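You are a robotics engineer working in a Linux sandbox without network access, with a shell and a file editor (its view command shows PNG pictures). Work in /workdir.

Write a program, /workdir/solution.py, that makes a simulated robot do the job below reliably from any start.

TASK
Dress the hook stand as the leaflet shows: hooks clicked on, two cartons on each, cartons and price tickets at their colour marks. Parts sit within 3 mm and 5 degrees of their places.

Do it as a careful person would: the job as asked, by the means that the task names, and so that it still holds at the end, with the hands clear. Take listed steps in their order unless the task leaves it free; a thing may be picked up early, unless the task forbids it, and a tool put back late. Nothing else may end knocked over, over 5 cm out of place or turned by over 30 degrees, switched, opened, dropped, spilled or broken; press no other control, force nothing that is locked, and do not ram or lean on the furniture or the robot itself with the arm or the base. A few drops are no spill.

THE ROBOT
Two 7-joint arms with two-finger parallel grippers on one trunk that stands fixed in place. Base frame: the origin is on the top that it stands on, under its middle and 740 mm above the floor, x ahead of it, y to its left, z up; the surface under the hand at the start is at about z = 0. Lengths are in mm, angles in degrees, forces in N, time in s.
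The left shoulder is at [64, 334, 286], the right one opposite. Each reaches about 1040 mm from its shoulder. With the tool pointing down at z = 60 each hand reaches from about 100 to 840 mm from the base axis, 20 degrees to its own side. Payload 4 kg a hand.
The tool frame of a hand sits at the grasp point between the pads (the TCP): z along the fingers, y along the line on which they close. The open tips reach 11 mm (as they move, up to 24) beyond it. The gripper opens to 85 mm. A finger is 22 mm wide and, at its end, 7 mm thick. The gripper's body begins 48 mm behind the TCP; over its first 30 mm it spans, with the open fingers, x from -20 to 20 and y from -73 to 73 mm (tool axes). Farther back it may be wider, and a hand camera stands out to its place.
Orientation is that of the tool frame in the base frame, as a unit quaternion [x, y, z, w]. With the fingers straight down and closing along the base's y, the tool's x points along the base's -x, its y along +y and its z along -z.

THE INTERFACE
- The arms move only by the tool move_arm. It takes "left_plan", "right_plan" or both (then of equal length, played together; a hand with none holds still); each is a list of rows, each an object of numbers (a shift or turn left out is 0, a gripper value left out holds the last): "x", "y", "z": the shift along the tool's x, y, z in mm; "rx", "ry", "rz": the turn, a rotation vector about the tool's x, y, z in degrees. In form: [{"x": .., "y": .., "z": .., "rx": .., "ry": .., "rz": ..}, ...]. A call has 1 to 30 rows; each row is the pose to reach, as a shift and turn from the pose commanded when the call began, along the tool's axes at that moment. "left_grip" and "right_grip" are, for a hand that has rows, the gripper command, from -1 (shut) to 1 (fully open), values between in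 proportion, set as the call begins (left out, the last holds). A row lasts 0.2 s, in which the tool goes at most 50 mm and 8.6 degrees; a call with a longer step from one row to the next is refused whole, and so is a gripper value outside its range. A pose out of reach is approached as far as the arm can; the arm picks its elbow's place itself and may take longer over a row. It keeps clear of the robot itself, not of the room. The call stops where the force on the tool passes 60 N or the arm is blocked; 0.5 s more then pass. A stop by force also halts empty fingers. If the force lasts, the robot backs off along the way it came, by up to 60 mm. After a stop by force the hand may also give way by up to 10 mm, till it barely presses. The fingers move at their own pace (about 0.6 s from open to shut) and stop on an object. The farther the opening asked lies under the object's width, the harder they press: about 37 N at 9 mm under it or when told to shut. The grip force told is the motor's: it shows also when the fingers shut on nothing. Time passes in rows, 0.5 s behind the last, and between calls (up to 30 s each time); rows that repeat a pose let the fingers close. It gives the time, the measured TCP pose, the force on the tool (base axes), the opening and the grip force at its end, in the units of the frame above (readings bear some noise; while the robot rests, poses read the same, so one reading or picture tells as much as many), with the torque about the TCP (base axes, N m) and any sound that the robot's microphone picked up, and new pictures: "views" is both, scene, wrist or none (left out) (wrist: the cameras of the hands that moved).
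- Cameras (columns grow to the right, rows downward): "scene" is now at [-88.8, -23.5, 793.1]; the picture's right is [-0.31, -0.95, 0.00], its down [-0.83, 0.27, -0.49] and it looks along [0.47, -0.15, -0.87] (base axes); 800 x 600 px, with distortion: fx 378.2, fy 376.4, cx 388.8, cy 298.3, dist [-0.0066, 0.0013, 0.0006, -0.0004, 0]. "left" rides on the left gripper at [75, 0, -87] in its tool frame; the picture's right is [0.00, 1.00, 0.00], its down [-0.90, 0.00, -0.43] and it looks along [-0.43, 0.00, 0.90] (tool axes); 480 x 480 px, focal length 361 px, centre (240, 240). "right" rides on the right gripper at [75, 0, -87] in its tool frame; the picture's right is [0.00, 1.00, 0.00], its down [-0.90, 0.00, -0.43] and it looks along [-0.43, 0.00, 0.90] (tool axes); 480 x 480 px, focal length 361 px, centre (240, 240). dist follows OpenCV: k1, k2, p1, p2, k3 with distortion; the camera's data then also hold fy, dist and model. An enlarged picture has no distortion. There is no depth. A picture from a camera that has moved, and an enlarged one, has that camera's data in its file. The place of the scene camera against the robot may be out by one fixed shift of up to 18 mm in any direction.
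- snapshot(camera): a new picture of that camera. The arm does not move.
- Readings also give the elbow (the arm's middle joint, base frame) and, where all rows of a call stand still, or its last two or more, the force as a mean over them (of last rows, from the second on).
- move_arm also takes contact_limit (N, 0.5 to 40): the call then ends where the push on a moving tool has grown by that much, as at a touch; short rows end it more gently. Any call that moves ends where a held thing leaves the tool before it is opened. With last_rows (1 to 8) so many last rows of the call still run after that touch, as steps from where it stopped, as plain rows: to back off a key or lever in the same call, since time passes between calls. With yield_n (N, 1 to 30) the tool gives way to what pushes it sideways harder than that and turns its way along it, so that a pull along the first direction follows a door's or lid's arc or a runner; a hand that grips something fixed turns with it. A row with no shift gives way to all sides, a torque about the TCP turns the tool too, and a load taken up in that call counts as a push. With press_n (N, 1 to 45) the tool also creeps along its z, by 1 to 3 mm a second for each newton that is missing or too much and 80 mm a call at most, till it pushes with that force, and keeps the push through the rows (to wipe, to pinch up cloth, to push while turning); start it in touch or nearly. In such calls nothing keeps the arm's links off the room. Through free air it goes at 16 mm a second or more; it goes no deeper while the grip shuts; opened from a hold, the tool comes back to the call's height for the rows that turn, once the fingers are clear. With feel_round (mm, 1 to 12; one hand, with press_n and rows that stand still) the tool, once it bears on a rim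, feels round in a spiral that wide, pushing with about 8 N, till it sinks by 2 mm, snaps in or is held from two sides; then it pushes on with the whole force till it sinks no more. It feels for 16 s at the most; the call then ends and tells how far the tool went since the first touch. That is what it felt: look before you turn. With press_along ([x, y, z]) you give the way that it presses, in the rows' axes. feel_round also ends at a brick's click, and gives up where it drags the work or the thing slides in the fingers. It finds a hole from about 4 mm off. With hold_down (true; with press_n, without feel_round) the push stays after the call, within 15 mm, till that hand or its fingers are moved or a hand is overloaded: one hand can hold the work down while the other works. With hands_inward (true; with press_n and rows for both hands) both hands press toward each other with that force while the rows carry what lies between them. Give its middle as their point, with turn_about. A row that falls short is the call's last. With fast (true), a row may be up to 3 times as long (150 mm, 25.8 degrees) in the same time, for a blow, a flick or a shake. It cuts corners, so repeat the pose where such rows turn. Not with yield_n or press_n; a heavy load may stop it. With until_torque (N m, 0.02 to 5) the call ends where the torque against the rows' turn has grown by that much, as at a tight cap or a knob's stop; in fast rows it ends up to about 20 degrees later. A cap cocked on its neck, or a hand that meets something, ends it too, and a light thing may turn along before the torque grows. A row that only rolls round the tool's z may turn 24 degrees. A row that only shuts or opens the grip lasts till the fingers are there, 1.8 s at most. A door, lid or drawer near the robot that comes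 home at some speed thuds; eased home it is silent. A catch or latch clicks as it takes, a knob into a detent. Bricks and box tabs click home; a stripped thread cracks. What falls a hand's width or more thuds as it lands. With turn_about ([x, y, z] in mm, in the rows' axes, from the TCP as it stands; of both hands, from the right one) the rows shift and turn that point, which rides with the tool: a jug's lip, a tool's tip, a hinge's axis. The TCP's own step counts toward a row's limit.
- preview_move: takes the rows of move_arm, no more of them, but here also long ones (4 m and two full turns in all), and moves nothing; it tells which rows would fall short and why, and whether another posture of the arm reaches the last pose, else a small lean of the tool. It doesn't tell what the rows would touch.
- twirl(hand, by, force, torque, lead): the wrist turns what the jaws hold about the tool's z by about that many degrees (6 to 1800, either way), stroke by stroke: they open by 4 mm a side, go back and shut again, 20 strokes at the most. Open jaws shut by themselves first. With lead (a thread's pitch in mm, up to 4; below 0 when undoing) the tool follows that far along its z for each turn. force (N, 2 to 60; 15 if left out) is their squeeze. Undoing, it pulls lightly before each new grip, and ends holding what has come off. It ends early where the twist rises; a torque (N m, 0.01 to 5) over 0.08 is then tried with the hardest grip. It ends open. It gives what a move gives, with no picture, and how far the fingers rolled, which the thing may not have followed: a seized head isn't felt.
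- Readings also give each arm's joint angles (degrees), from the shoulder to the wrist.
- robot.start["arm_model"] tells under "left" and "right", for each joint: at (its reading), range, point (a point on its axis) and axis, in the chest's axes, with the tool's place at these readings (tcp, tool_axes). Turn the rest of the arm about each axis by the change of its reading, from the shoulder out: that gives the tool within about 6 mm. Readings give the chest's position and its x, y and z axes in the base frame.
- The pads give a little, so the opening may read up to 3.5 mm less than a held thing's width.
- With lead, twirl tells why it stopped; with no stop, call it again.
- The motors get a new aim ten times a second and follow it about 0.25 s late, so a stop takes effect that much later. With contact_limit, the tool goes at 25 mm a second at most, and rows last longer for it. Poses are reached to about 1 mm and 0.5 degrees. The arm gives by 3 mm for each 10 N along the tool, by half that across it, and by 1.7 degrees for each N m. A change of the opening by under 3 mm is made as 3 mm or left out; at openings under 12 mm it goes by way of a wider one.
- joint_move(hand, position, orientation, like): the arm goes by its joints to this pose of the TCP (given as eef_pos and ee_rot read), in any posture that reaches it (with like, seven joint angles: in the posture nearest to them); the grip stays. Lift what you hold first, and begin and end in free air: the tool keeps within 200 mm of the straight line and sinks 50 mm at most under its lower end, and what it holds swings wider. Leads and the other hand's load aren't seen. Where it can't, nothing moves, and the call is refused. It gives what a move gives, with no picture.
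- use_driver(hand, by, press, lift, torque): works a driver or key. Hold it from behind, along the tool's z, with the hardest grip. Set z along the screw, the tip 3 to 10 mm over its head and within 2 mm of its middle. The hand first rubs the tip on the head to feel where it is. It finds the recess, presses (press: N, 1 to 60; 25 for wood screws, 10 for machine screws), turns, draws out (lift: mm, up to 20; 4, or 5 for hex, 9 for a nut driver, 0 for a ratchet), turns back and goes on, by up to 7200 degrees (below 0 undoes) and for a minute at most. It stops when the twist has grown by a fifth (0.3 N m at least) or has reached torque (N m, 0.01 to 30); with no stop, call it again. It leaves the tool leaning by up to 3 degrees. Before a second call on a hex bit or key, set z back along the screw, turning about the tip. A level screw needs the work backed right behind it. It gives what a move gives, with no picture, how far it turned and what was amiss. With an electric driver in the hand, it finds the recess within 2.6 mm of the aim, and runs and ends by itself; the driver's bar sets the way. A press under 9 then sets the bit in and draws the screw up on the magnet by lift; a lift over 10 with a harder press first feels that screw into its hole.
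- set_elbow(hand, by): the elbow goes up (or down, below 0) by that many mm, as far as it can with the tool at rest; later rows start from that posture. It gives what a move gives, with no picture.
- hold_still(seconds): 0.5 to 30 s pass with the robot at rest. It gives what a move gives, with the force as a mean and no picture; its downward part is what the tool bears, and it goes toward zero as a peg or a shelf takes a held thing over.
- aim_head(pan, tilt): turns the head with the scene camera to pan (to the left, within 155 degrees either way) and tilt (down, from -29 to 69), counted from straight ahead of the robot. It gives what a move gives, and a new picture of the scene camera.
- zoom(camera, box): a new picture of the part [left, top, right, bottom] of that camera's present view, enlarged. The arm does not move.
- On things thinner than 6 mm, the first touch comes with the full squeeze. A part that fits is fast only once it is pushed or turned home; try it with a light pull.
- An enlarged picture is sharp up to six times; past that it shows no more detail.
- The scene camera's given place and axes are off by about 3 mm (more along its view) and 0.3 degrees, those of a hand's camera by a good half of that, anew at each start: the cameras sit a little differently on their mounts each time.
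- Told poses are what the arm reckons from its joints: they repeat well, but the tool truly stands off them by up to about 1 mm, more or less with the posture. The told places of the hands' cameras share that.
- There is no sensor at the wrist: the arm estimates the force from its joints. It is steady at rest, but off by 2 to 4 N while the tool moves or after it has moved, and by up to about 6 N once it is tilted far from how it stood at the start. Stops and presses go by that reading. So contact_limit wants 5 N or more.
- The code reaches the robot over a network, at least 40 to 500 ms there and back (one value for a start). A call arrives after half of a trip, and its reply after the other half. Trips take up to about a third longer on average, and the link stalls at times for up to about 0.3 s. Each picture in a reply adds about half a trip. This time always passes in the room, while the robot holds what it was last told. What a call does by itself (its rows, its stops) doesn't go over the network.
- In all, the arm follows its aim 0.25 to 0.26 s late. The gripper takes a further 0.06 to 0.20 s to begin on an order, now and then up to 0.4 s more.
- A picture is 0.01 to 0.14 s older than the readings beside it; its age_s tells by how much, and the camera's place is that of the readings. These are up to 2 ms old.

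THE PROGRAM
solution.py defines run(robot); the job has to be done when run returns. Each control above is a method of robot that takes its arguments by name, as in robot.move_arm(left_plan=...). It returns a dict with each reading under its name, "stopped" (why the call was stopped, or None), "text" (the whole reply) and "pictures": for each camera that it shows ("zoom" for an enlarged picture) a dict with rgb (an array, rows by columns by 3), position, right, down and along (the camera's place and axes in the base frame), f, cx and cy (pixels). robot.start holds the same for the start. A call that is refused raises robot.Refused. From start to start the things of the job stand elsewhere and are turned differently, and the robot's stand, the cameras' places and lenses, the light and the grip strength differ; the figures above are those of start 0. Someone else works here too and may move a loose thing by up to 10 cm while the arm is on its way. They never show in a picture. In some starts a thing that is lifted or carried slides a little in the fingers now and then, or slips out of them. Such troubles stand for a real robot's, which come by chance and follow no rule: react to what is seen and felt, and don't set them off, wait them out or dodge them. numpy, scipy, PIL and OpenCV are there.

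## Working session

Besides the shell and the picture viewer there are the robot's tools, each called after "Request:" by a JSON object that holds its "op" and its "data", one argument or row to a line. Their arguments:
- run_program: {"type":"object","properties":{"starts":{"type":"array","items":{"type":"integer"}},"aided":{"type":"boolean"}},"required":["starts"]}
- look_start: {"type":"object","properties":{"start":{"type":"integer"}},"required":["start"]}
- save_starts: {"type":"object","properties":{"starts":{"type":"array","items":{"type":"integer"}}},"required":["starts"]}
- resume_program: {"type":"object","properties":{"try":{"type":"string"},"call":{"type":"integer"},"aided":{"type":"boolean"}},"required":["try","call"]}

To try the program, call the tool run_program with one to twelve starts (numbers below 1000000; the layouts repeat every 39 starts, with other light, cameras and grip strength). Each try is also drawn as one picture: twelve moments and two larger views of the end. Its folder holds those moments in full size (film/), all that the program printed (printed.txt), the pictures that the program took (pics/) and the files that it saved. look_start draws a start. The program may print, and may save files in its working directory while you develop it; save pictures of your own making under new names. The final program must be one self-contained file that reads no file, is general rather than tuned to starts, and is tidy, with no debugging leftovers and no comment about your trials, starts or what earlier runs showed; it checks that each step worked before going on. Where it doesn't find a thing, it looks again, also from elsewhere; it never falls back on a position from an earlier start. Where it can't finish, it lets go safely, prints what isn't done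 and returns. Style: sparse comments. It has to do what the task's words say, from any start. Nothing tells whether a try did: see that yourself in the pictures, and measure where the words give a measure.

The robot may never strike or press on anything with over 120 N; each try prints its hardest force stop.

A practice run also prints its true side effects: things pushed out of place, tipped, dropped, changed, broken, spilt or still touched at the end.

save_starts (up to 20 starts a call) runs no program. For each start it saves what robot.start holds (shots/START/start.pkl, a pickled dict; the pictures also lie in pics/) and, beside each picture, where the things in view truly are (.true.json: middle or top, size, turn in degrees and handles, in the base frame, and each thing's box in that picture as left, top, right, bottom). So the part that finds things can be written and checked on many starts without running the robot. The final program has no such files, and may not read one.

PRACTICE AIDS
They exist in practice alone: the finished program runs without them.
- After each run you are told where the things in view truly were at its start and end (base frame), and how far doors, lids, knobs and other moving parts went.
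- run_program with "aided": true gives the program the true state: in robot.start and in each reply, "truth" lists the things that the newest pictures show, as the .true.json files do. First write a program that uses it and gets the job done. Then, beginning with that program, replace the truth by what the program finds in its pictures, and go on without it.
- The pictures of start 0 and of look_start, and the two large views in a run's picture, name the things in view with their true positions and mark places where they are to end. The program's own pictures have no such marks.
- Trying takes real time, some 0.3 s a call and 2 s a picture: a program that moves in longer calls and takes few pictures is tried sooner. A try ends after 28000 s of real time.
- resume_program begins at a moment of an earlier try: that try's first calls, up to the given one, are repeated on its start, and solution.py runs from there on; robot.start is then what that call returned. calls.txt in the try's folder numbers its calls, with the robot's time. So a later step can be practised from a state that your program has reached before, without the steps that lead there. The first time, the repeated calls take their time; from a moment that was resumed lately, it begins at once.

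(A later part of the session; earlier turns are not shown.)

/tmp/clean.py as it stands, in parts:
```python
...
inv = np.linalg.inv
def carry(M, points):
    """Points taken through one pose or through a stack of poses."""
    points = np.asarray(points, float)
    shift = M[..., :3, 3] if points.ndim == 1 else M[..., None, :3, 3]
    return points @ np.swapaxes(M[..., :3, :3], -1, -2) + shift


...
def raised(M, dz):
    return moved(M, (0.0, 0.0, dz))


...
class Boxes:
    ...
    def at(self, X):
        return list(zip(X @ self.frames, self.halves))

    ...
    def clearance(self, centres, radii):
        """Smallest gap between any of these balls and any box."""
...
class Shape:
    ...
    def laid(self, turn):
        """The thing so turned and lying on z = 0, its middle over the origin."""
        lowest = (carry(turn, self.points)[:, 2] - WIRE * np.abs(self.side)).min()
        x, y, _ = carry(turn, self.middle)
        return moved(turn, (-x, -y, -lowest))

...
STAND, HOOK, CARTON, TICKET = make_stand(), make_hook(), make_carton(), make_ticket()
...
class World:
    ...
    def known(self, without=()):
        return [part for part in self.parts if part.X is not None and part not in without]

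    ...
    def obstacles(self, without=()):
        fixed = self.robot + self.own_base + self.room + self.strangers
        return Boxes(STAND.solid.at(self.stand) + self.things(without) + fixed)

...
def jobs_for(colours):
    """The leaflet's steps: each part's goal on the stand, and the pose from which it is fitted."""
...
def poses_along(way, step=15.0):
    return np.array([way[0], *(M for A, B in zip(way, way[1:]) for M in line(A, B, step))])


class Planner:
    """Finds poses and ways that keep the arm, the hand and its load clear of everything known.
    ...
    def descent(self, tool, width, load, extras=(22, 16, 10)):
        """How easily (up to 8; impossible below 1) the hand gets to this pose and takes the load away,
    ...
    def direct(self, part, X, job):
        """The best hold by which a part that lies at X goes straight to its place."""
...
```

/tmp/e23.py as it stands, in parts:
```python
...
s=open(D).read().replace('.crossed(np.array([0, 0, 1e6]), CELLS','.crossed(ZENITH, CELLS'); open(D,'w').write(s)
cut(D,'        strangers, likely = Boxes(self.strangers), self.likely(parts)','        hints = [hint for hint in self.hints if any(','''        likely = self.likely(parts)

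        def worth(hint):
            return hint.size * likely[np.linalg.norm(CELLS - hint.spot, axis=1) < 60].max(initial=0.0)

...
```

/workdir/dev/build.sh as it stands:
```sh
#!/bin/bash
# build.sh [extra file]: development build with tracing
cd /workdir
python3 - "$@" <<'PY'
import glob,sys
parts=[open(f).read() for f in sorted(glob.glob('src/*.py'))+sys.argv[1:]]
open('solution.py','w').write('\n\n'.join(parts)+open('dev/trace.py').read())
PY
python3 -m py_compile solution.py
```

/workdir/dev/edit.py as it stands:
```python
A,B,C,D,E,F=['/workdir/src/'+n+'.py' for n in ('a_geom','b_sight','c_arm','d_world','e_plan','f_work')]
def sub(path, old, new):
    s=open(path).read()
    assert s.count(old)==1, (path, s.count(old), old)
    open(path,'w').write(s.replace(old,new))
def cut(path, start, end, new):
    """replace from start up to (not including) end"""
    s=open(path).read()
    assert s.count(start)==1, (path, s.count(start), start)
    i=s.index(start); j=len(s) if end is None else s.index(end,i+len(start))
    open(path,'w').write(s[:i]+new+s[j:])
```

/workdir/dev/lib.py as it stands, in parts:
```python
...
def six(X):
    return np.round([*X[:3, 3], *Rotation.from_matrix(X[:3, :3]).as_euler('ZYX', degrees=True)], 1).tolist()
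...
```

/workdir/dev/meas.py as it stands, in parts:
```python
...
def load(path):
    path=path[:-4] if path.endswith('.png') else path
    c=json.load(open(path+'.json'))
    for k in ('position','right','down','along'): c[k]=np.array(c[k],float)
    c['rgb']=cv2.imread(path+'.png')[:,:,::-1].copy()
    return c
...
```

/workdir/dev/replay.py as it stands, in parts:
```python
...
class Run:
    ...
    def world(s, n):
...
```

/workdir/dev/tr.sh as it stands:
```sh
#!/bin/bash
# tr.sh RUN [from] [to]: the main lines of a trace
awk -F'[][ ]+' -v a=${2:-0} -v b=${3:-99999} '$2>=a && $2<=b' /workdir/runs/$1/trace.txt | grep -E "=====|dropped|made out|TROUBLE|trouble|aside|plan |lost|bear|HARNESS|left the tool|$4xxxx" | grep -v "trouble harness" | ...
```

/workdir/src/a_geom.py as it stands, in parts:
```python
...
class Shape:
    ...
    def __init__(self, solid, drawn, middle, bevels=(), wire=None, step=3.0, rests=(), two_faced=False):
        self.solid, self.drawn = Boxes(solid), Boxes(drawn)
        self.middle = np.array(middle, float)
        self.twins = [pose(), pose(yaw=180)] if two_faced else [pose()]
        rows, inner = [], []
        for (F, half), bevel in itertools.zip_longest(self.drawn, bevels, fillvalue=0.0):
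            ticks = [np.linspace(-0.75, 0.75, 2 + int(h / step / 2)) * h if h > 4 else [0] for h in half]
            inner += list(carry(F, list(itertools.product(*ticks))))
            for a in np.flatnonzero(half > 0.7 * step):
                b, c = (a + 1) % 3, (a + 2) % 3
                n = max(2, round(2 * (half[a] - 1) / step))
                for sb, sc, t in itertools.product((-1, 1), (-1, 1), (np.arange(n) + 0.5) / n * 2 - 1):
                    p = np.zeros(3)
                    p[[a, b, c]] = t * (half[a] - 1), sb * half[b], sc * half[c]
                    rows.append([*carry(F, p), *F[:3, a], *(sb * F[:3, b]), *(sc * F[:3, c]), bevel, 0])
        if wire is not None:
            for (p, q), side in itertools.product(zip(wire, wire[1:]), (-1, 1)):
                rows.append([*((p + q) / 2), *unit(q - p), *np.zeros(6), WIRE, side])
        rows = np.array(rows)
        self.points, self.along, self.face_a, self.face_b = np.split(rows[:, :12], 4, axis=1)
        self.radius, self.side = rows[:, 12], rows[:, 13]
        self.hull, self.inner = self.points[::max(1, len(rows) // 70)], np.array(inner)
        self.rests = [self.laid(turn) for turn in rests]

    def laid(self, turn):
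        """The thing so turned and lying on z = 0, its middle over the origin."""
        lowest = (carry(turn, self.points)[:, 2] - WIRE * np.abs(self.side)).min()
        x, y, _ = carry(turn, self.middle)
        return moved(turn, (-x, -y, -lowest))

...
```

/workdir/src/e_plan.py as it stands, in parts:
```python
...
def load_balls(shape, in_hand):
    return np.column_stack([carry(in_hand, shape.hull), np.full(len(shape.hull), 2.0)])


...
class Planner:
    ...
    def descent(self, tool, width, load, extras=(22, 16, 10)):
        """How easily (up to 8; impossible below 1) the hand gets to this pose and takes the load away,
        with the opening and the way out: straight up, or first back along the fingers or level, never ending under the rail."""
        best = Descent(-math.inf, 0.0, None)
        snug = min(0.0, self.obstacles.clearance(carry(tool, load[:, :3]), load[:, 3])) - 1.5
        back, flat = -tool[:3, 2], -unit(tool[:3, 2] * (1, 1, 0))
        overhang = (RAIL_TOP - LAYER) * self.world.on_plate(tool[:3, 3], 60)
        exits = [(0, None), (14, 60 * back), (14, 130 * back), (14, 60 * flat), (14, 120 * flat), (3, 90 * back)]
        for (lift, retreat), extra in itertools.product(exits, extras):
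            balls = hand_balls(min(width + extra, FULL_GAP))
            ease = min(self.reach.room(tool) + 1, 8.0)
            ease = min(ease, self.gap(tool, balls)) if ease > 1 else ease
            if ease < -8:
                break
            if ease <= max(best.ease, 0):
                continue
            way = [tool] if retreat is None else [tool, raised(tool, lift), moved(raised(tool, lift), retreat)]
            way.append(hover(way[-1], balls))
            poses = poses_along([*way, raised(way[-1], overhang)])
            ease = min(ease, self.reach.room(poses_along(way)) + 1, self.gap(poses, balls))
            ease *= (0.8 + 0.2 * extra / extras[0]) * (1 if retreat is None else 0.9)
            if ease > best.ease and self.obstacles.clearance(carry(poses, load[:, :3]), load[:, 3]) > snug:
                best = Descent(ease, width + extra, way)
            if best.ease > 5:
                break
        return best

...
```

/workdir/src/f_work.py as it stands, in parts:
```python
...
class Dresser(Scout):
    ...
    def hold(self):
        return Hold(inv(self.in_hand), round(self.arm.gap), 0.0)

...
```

```bash
cd /workdir && awk -F'[][ ]+' '$2>=334 && $2<=470' runs/038_start55/trace.txt | grep -E "\] stand|=====|plan|!|TROUBLE|trouble|gap|off " | grep -v "as was asked" | cut -c1-140 | head -70
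```

```text
[334  676.8] stand [204.9, -201.9, 0.4, -0.2, 0.0, -0.0] [  0.93 278.     0.98] 0 28.0
[335  679.2]   ! stopped in row 4 (right hand): the held thing left the tool; the commanded pose is now the measured one []
[335  679.2] trouble stopped in row 4 (right hand): the held thing left the tool; the commanded pose is now the measured one
[340  686.8] stand [205.1, -201.6, 0.4, -0.2, 0.0, -0.0] [  0.88 624.     0.94] 0 44.0
[343  692.3] stand [206.0, -201.3, -0.1, -0.3, 0.0, -0.0] [  0.94 882.     0.96] 0 56.0
[345  695.1] stand [205.6, -201.4, -0.0, -0.2, 0.0, 0.0] [  0.93 809.     0.95] 0 56.0
[347  698.0] stand [205.3, -201.5, 0.3, -0.3, -0.0, -0.1] [  0.93 866.     0.96] 0 56.0
[347  698.0]   off [1.1 0.1 0. ] 1.2
[347  698.0]   off [ 0.9 -0.2 -0.1] 1.2
[347  698.0]   off [ 1.  -0.  -0.1] 1.2
[347  698.0]   off [-0.2 -0.4 -0.2] 0.8
[347  698.0]   off [ 0.7  0.2 -0.1] 0.8
[347  698.0]   off [ 0.3 -0.1 -0.2] 0.9
[347  698.0]   off [ 0.9  0.4 -0.1] 1.3
[347  698.0] ===== front yellow carton
[354  713.2] plan fit yellow [283.6, -73.3, 11.7, -0.1, -0.0, -0.2] 20.0 [0.0, 40.0, 180.0] (76, 2) None
[358  725.5]   gap 53.2 13.4 [1.5 0.3]
[360  728.7]   ! stopped in row 5 (right hand): the held thing left the tool; the commanded pose is now the measured one ['heard: thud']
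[360  728.7] TROUBLE stopped in row 5 (right hand): the held thing left the tool; the commanded pose is now the measured one
[364  734.0] stand [201.9, -200.8, 0.2, 1.0, 0.0, 0.0] [  0.88 630.     0.94] 0 44.0
[366  738.1] stand [202.5, -200.9, -0.3, 1.0, 0.0, -0.1] [  0.95 880.     0.96] 0 56.0
[368  741.1] stand [202.2, -200.5, -0.1, 1.0, 0.0, 0.0] [  0.95 816.     0.95] 0 56.0
[370  743.9] stand [201.9, -200.9, 0.4, 1.0, -0.0, -0.1] [  0.93 857.     0.97] 0 56.0
[370  743.9]   off [ 1.   0.6 -0.3] 1.1
[370  743.9]   off [ 0.   1.  -0.2] 1.2
[370  743.9]   off [-1.7 -3.2 -0.4] 1.1
[370  743.9]   off [-0.4  1.7 -0.4] 0.8
[370  743.9]   off [ 0.6  0.2 -0.2] 0.7
[370  743.9]   off [-1.5 -2.8 -0.3] 1.2
[370  743.9]   off [-1.4 -3.3 -0.1] 0.9
[372  751.6] stand [202.0, -201.1, 0.1, 1.0, -0.0, -0.1] [  0.95 710.     0.99] 0 56.0
[374  754.4] stand [202.0, -201.2, 0.1, 1.1, 0.0, 0.0] [  0.97 691.     0.98] 0 56.0
[376  757.3] stand [202.7, -201.1, 0.1, 1.0, -0.0, -0.1] [  0.9  803.     0.97] 0 56.0
[376  757.3]   off [-2.4 -3.  -0.4] 1.4
[378  760.4] stand [201.4, -201.1, -0.0, 1.0, -0.0, -0.0] [  0.98 567.     0.98] 0 42.0
[380  763.3] stand [201.7, -200.8, -0.1, 1.0, 0.0, 0.0] [  0.93 618.     0.93] 0 43.0
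[382  766.2] stand [201.9, -201.0, 0.1, 1.0, -0.0, -0.1] [  0.92 755.     0.97] 0 55.0
[382  766.2]   off [-2.4 -3.5 -0.5] 0.9
[382  766.2] ===== back yellow carton
[382  766.2] plan unhang blue [254.8, -160.0, 70.0, -0.1, -0.8, 0.1] 17.5 [0.0, 37.5, 180.0] (64, 2) None
[386  774.1]   gap 54.0 17.7 [0.7 0.3]
[405  809.5] plan fit yellow [225.3, -75.0, 67.4, 0.7, -0.8, 0.0] 19.5 [0.0, 32.5, 180.0] (64, 2) None
[409  820.8]   gap 53.2 13.7 [1.2 0.5]
[410  822.1] stand [201.6, -201.3, 0.0, 1.0, -0.0, -0.0] [ 0.84 91.    0.94] 0 0.0
[411  823.4] stand [201.7, -201.4, 0.1, 1.0, 0.0, -0.0] [ 0.84 94.    0.94] 0 0.0
[414  828.9] stand [201.3, -201.5, 0.2, 0.9, 0.0, -0.0] [  0.81 183.     0.91] 0 0.0
[414  828.9]   off [ 0.4  0.4 -0.3] 0.9
[416  832.2] stand [202.6, -200.7, -0.3, 1.0, 0.0, -0.1] [  0.93 905.     0.97] 0 56.0
[418  835.3] stand [202.1, -200.8, -0.1, 1.0, 0.0, 0.0] [  0.95 809.     0.97] 0 56.0
[420  838.3] stand [202.1, -200.7, 0.2, 1.0, -0.0, -0.1] [  0.93 869.     0.97] 0 56.0
[420  838.3]   off [1.  0.4 0.1] 1.2
[420  838.3]   off [-0.   0.6  0. ] 1.3
[420  838.3]   off [-2.6 -3.3 -0.4] 1.0
[420  838.3]   off [-0.6  1.5 -0.2] 0.8
[420  838.3]   off [ 0.4 -0.  -0.1] 0.8
[420  838.3]   off [ 0.6  0.1 -0.3] 1.4
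[422  841.8] stand [202.2, -201.0, -0.0, 1.0, -0.0, -0.1] [  0.95 708.     0.99] 0 56.0
[424  844.7] stand [202.0, -200.5, -0.0, 1.0, 0.0, 0.0] [  0.97 688.     0.97] 0 56.0
[426  847.6] stand [202.8, -201.0, 0.3, 1.0, -0.0, -0.1] [  0.9  810.     0.97] 0 56.0
[426  847.6]   off [-2.9 -3.1 -0.4] 0.9
[426  847.6] ===== back blue carton
[426  847.6] plan unhang green [259.8, -243.1, 70.4, 0.9, -0.8, -0.1] 18.9 [0.0, 25.0, 180.0] (76, 2) None
[430  855.2]   gap 53.6 15.1 [0.2 0.3]
[440  874.4] plan fit blue [227.1, -160.5, 67.7, 0.6, -0.8, 0.1] 16.9 [0.0, 32.5, 180.0] (64, 2) None
[444  883.5]   gap 53.6 14.3 [1.2 0.3]
[445  884.7] stand [202.1, -201.6, 0.0, 0.9, 0.0, -0.0] [ 1. 23.  1.] 0 0.0
[446  886.1] stand [202.1, -201.8, -0.0, 0.9, 0.0, -0.0] [ 0.93 29.    1.  ] 0 0.0
[449  891.5] stand [202.0, -201.9, -0.0, 0.9, -0.0, -0.1] [  0.83 118.     1.  ] 0 0.0
[449  891.5]   off [ 0.3  0.4 -0.2] 0.9
[451  894.7] stand [202.7, -201.0, -0.4, 1.0, 0.0, -0.1] [  0.95 892.     0.97] 0 56.0
```

```bash
cd /workdir && cat > /tmp/t55.py <<'E'
import sys; sys.path.insert(0,'/workdir/dev')
import os; os.environ['UPTO']='357'
from replay import *
R=Run('038_start55'); W=R.world(356)
part=[p for p in W.known() if p.shape is CARTON and p.paint=='yellow' and p.on_stand is None][0]
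print(six(inv(W.stand)@part.X))
job=[j for j in jobs_for(W.colours) if j.name=='front yellow carton'][0]
P=Planner(W.reach,W,(part,))
plan=P.direct(part,part.X,job)
print(plan and (plan.worth, six(plan.hold.tool), plan.descent.ease, [six(inv(W.stand)@M)[:3] for M in plan.descent.way]))
hooks=[p for p in W.known() if p.shape is HOOK]
wire=np.vstack([carry(h.X,HOOK.points) for h in hooks])
if plan:
  way=poses_along([*plan.descent.way, raised(plan.descent.way[-1],75)],3)
  print('wire against carton', min(Boxes(CARTON.solid.at(M@inv(plan.hold.tool))).clearance(wire,2.0) for M in way))
E
python3 /tmp/t55.py 2>&1 | tail -5
python3 - <<'E'
import sys; sys.path.insert(0,'dev')
from edit import *
sub(A,'''        self.rests = [self.laid(turn) for turn in rests]
''','''        self.rests = [self.laid(turn) for turn in rests]
        balls = [(*point, 2.0) for point in self.hull]
        for F, half in self.solid:
            grid = itertools.product(*(np.linspace(-h, h, 1 + int(h / 5)) for h in half - half.min()))
            balls += [(*carry(F, point), half.min()) for point in grid if half.min() > 5]
        self.balls = np.array(balls)
''')
sub(E,'''    return np.column_stack([carry(in_hand, shape.hull), np.full(len(shape.hull), 2.0)])''','''    return np.column_stack([carry(in_hand, shape.balls[:, :3]), shape.balls[:, 3]])''')
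E
dev/build.sh; python3 /tmp/t55.py 2>&1 | tail -5; python3 -c "
import sys; sys.path.insert(0,'dev')
from lib import *
print([(len(s.hull),len(s.balls)) for s in (STAND,HOOK,CARTON,TICKET)])"
```

```text
replay ended: KeyboardInterrupt()
[77.4, 128.2, 11.2, 0.2, -0.1, -0.2]
(np.float64(20.0), [6.4, 0.0, 66.4, 0.0, 40.0, 180.0], 8.0, [[83.7, 128.4, 77.6], [83.7, 128.4, 131.7]])
wire against carton -12.10998613281935
[77.4, 128.2, 11.2, 0.2, -0.1, -0.2]
(np.float64(18.4), [6.4, 0.0, 66.4, 0.0, 40.0, 180.0], 7.2, [[83.7, 128.4, 77.6], [83.7, 128.4, 91.6], [122.3, 128.7, 137.6], [122.3, 128.7, 187.6]])
wire against carton 17.4612477491426
[(72, 696), (71, 75), (75, 95), (88, 88)]
```

```bash
cd /workdir && python3 - <<'E'
import sys; sys.path.insert(0,'dev')
from edit import *
sub(E,'''            if ease > best.ease and self.obstacles.clearance(carry(poses, load[:, :3]), load[:, 3]) > snug:
''','''            swept = carry(np.linspace(poses[:-1], poses[1:], 3, endpoint=False), load[:, :3])
            if ease > best.ease and self.obstacles.clearance(swept, load[:, 3]) > snug:
''')
E
dev/build.sh; python3 /tmp/t55.py 2>&1 | tail -2; for s in 49 50 51 53 54 56 57 59 60 61; do echo "#### $s"; dev/tr.sh 038_start$s | grep -vE "=====|plan fit|plan shift|  ! |TROUBLE the held|trouble the held" | cut -c1-130; grep -c "preview\|REFUSED" runs/038_start$s/trace.txt; done
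```

```text
(np.float64(18.4), [6.4, 0.0, 66.4, 0.0, 40.0, 180.0], 7.2, [[83.7, 128.4, 77.6], [83.7, 128.4, 91.6], [122.3, 128.7, 137.6], [122.3, 128.7, 187.6]])
wire against carton 17.4612477491426
#### 49
[295  494.0] plan fetch red [-8.6, -143.5, 8.2, -161.8, -0.5, -1.2] -2.0 [0.0, -20.0, 180.0] (72, 2) [260.0, 20.0, 0.0, -0.1, 0.0,
[422  722.3] trouble the ticket caught on its slot
[438  743.2] trouble the ticket caught on its slot
0
#### 50
[175  326.7] dropped [ 319. -384.    0.]
[190  351.3]   made out 372 green [342.4, -409.1, 9.9, 123.3, -88.9, 2.9]
0
#### 51
1
#### 53
0
#### 54
[ 63  130.8] trouble the hook caught on the rail
[ 70  138.7] trouble the hook caught on the rail
1
#### 56
0
#### 57
[174  317.2] dropped [ 332. -463.    0.]
[187  339.6]   made out 372 green [327.1, -455.4, -0.3, 126.1, -0.1, 0.3]
0
#### 59
[203  355.4] dropped [350.  44.   0.]
[213  374.8]   made out 372 green [350.2, 43.8, -0.8, -169.3, -0.1, -0.3]
1
#### 60
[ 67  128.7] dropped [ 343. -448.    0.]
[ 75  144.5]   made out 284 metal [350.9, -487.8, 0.5, 15.6, 5.6, -0.9]
0
#### 61
0
```

```bash
cd /workdir && awk -F'[][ ]+' '$2>=55 && $2<=82' runs/038_start54/trace.txt | cut -c1-150 | grep -v travel; echo; awk -F'[][ ]+' '$2>=408 && $2<=447' runs/038_start49/trace.txt | cut -c1-130 | grep -vE "travel|  ! "
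```

```text
[ 55  115.3]   part [340.4, -556.1, 1.7, 4.6, 5.3, 0.1] [  0.76 108.     0.69] 0.7
[ 57  121.8]   gap 30.0 23.8 [1.3 0.2]
[ 59  124.7]   load False [0.8, -0.2, -1.6, 0.1, -0.5, 0.1] [  0.98 133.     0.83] 1
[ 61  127.5]   load False [-0.1, -0.0, 0.1, -0.0, 0.2, 0.3] [  0.99 138.     0.76] 1
[ 61  127.5] stand [204.2, -251.8, -0.3, -0.1, 0.0, -0.0] [  0.83 309.     0.94] 0 0.0
[ 62  128.8]   load False [0.2, -0.1, 0.0, 0.0, -0.4, 0.1] [  0.96 137.     0.74] 1
[ 62  128.8] stand [203.8, -251.7, -0.4, -0.0, -0.0, -0.0] [  0.85 306.     0.95] 0 0.0
[ 62  128.8]   line up [1.3, -0.4, 1.2, 0.3, -0.4, -0.1] 2.2
[ 63  130.8]   ! stopped in row 3 (right hand): the force on the tool changed by as much as was asked; the commanded pose now lies on the row's line, 
[ 63  130.8] trouble the hook caught on the rail
[ 68  135.3]   load False [-0.2, -0.0, -0.0, -0.0, 0.2, 0.1] [  0.99 139.     0.75] 1
[ 68  135.3] stand [203.8, -251.8, -0.5, -0.1, -0.0, -0.0] [  0.83 311.     0.95] 0 0.0
[ 69  136.6]   load False [0.3, -0.1, -0.0, 0.0, -0.6, 0.0] [  0.98 137.     0.78] 1
[ 69  136.6] stand [203.4, -251.8, -0.7, -0.1, -0.0, -0.0] [  0.83 303.     0.96] 0 0.0
[ 69  136.6]   line up [0.7, 1.0, -0.3, -0.3, -0.7, 0.1] 1.3
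[ 70  138.7]   ! stopped in row 3 (right hand): the force on the tool changed by as much as was asked; the commanded pose now lies on the row's line, 
[ 70  138.7] trouble the hook caught on the rail
[ 75  143.2]   load False [-0.4, 0.0, -0.0, -0.1, 0.5, 0.1] [  0.99 138.     0.76] 1
[ 75  143.2] stand [203.7, -251.6, -0.7, -0.1, -0.0, -0.0] [  0.83 309.     0.94] 0 0.0
[ 76  144.5]   load False [0.3, -0.1, 0.1, 0.0, -0.3, 0.0] [  0.96 138.     0.77] 1
[ 76  144.5] stand [203.7, -251.7, -0.8, -0.1, -0.0, -0.0] [  0.8  303.     0.95] 0 0.0
[ 76  144.5]   line up [0.4, 0.2, 0.8, -0.4, -0.4, -0.2] 1.5
[ 80  150.6] stand [203.6, -251.8, -0.9, -0.0, -0.0, -0.0] [  0.8  274.     0.95] 0 0.0
[ 80  150.6]   examine hook at the red mark [0.1, 0.0, 1.3, 0.8, -0.0, -0.0] [  0.98 120.     0.77] 1
[ 81  153.2]   ! stopped in row 3 (right hand): the force on the tool changed by as much as was asked; the commanded pose now lies on the row's line, 
[ 81  153.2]   press [0.6, -0.7, -1.0, -0.3, -0.0, 0.3] [1.5 0.9 1.3] ['snap']

[411  707.5]   load True [-0.1, -0.0, -0.0, -0.0, 0.1, -0.0] [ 0.95 61.    0.91] 1
[411  707.5] stand [154.6, -301.3, 0.3, -0.1, -0.0, 0.0] [  0.97 262.     0.96] 0 34.0
[412  709.9] stand [155.0, -301.1, 0.3, -0.1, -0.0, 0.0] [  0.98 208.     0.97] 0 18.0
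[412  709.9]   line up [-1.0, 0.3, 0.6, -0.3, 0.2, 0.3] 1.3
[413  711.7]   slot -0.8 6.6 [-1.8  1.3  1.6]
[415  714.2]   slot -1.6 6.8 [-0.6  0.8  1.2]
[417  716.6]   slot 0.0 9.2 [-0.1  2.   0.6]
[419  719.1]   slot -2.4 6.7 [-1.6  1.2  0.4]
[421  721.5]   slot 0.8 8.7 [-0.3  0.8  1.1]
[422  722.3] trouble the ticket caught on its slot
[427  728.7]   load False [0.2, -0.0, 0.2, -0.3, 1.1, 0.1] [ 0.93 61.    0.91] 1
[427  728.7] stand [154.7, -301.1, 0.2, -0.1, 0.0, 0.0] [  0.95 262.     0.96] 0 35.0
[428  731.1] stand [154.9, -301.2, 0.4, -0.1, -0.0, 0.0] [  0.98 207.     0.94] 0 11.0
[428  731.1]   line up [-1.0, -0.1, -0.1, -0.3, 0.0, 0.1] 1.2
[429  732.9]   slot -0.8 8.6 [0.4 0.4 0.7]
[431  735.3]   slot -1.6 7.9 [1.1 1.4 0.9]
[433  737.7]   slot 0.0 8.4 [0.2 1.3 2.7]
[435  740.0]   slot -2.4 9.5 [1.4 0.6 0.6]
[437  742.4]   slot 0.8 9.0 [-0.4  2.   1.3]
[438  743.2] trouble the ticket caught on its slot
[443  749.8]   load False [0.3, 0.0, 0.1, -0.7, -0.6, 0.1] [ 0.95 61.    0.91] 1
[443  749.8] stand [154.7, -301.3, 0.3, -0.1, -0.0, 0.0] [  0.96 262.     0.96] 0 35.0
[444  752.1] stand [155.1, -301.3, 0.3, -0.1, -0.0, 0.0] [  0.98 212.     0.97] 0 11.0
[444  752.1]   line up [-0.2, -0.0, 0.1, -0.1, 0.1, -0.0] 0.3
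[445  753.8]   slot -0.8 -0.4 [-2.3  2.5  0.5]
[447  757.4] stand [154.9, -301.4, 0.2, -0.1, 0.0, -0.0] [  0.95 351.     0.96] 0 4.0
[447  757.4]   examine yellow ticket [-0.1, 0.9, -0.9, 0.1, -0.2, 0.2] [ 1.   56.    0.94] 1
[447  757.4]   off [-0.2  0.8 -0.9] 0.3
```

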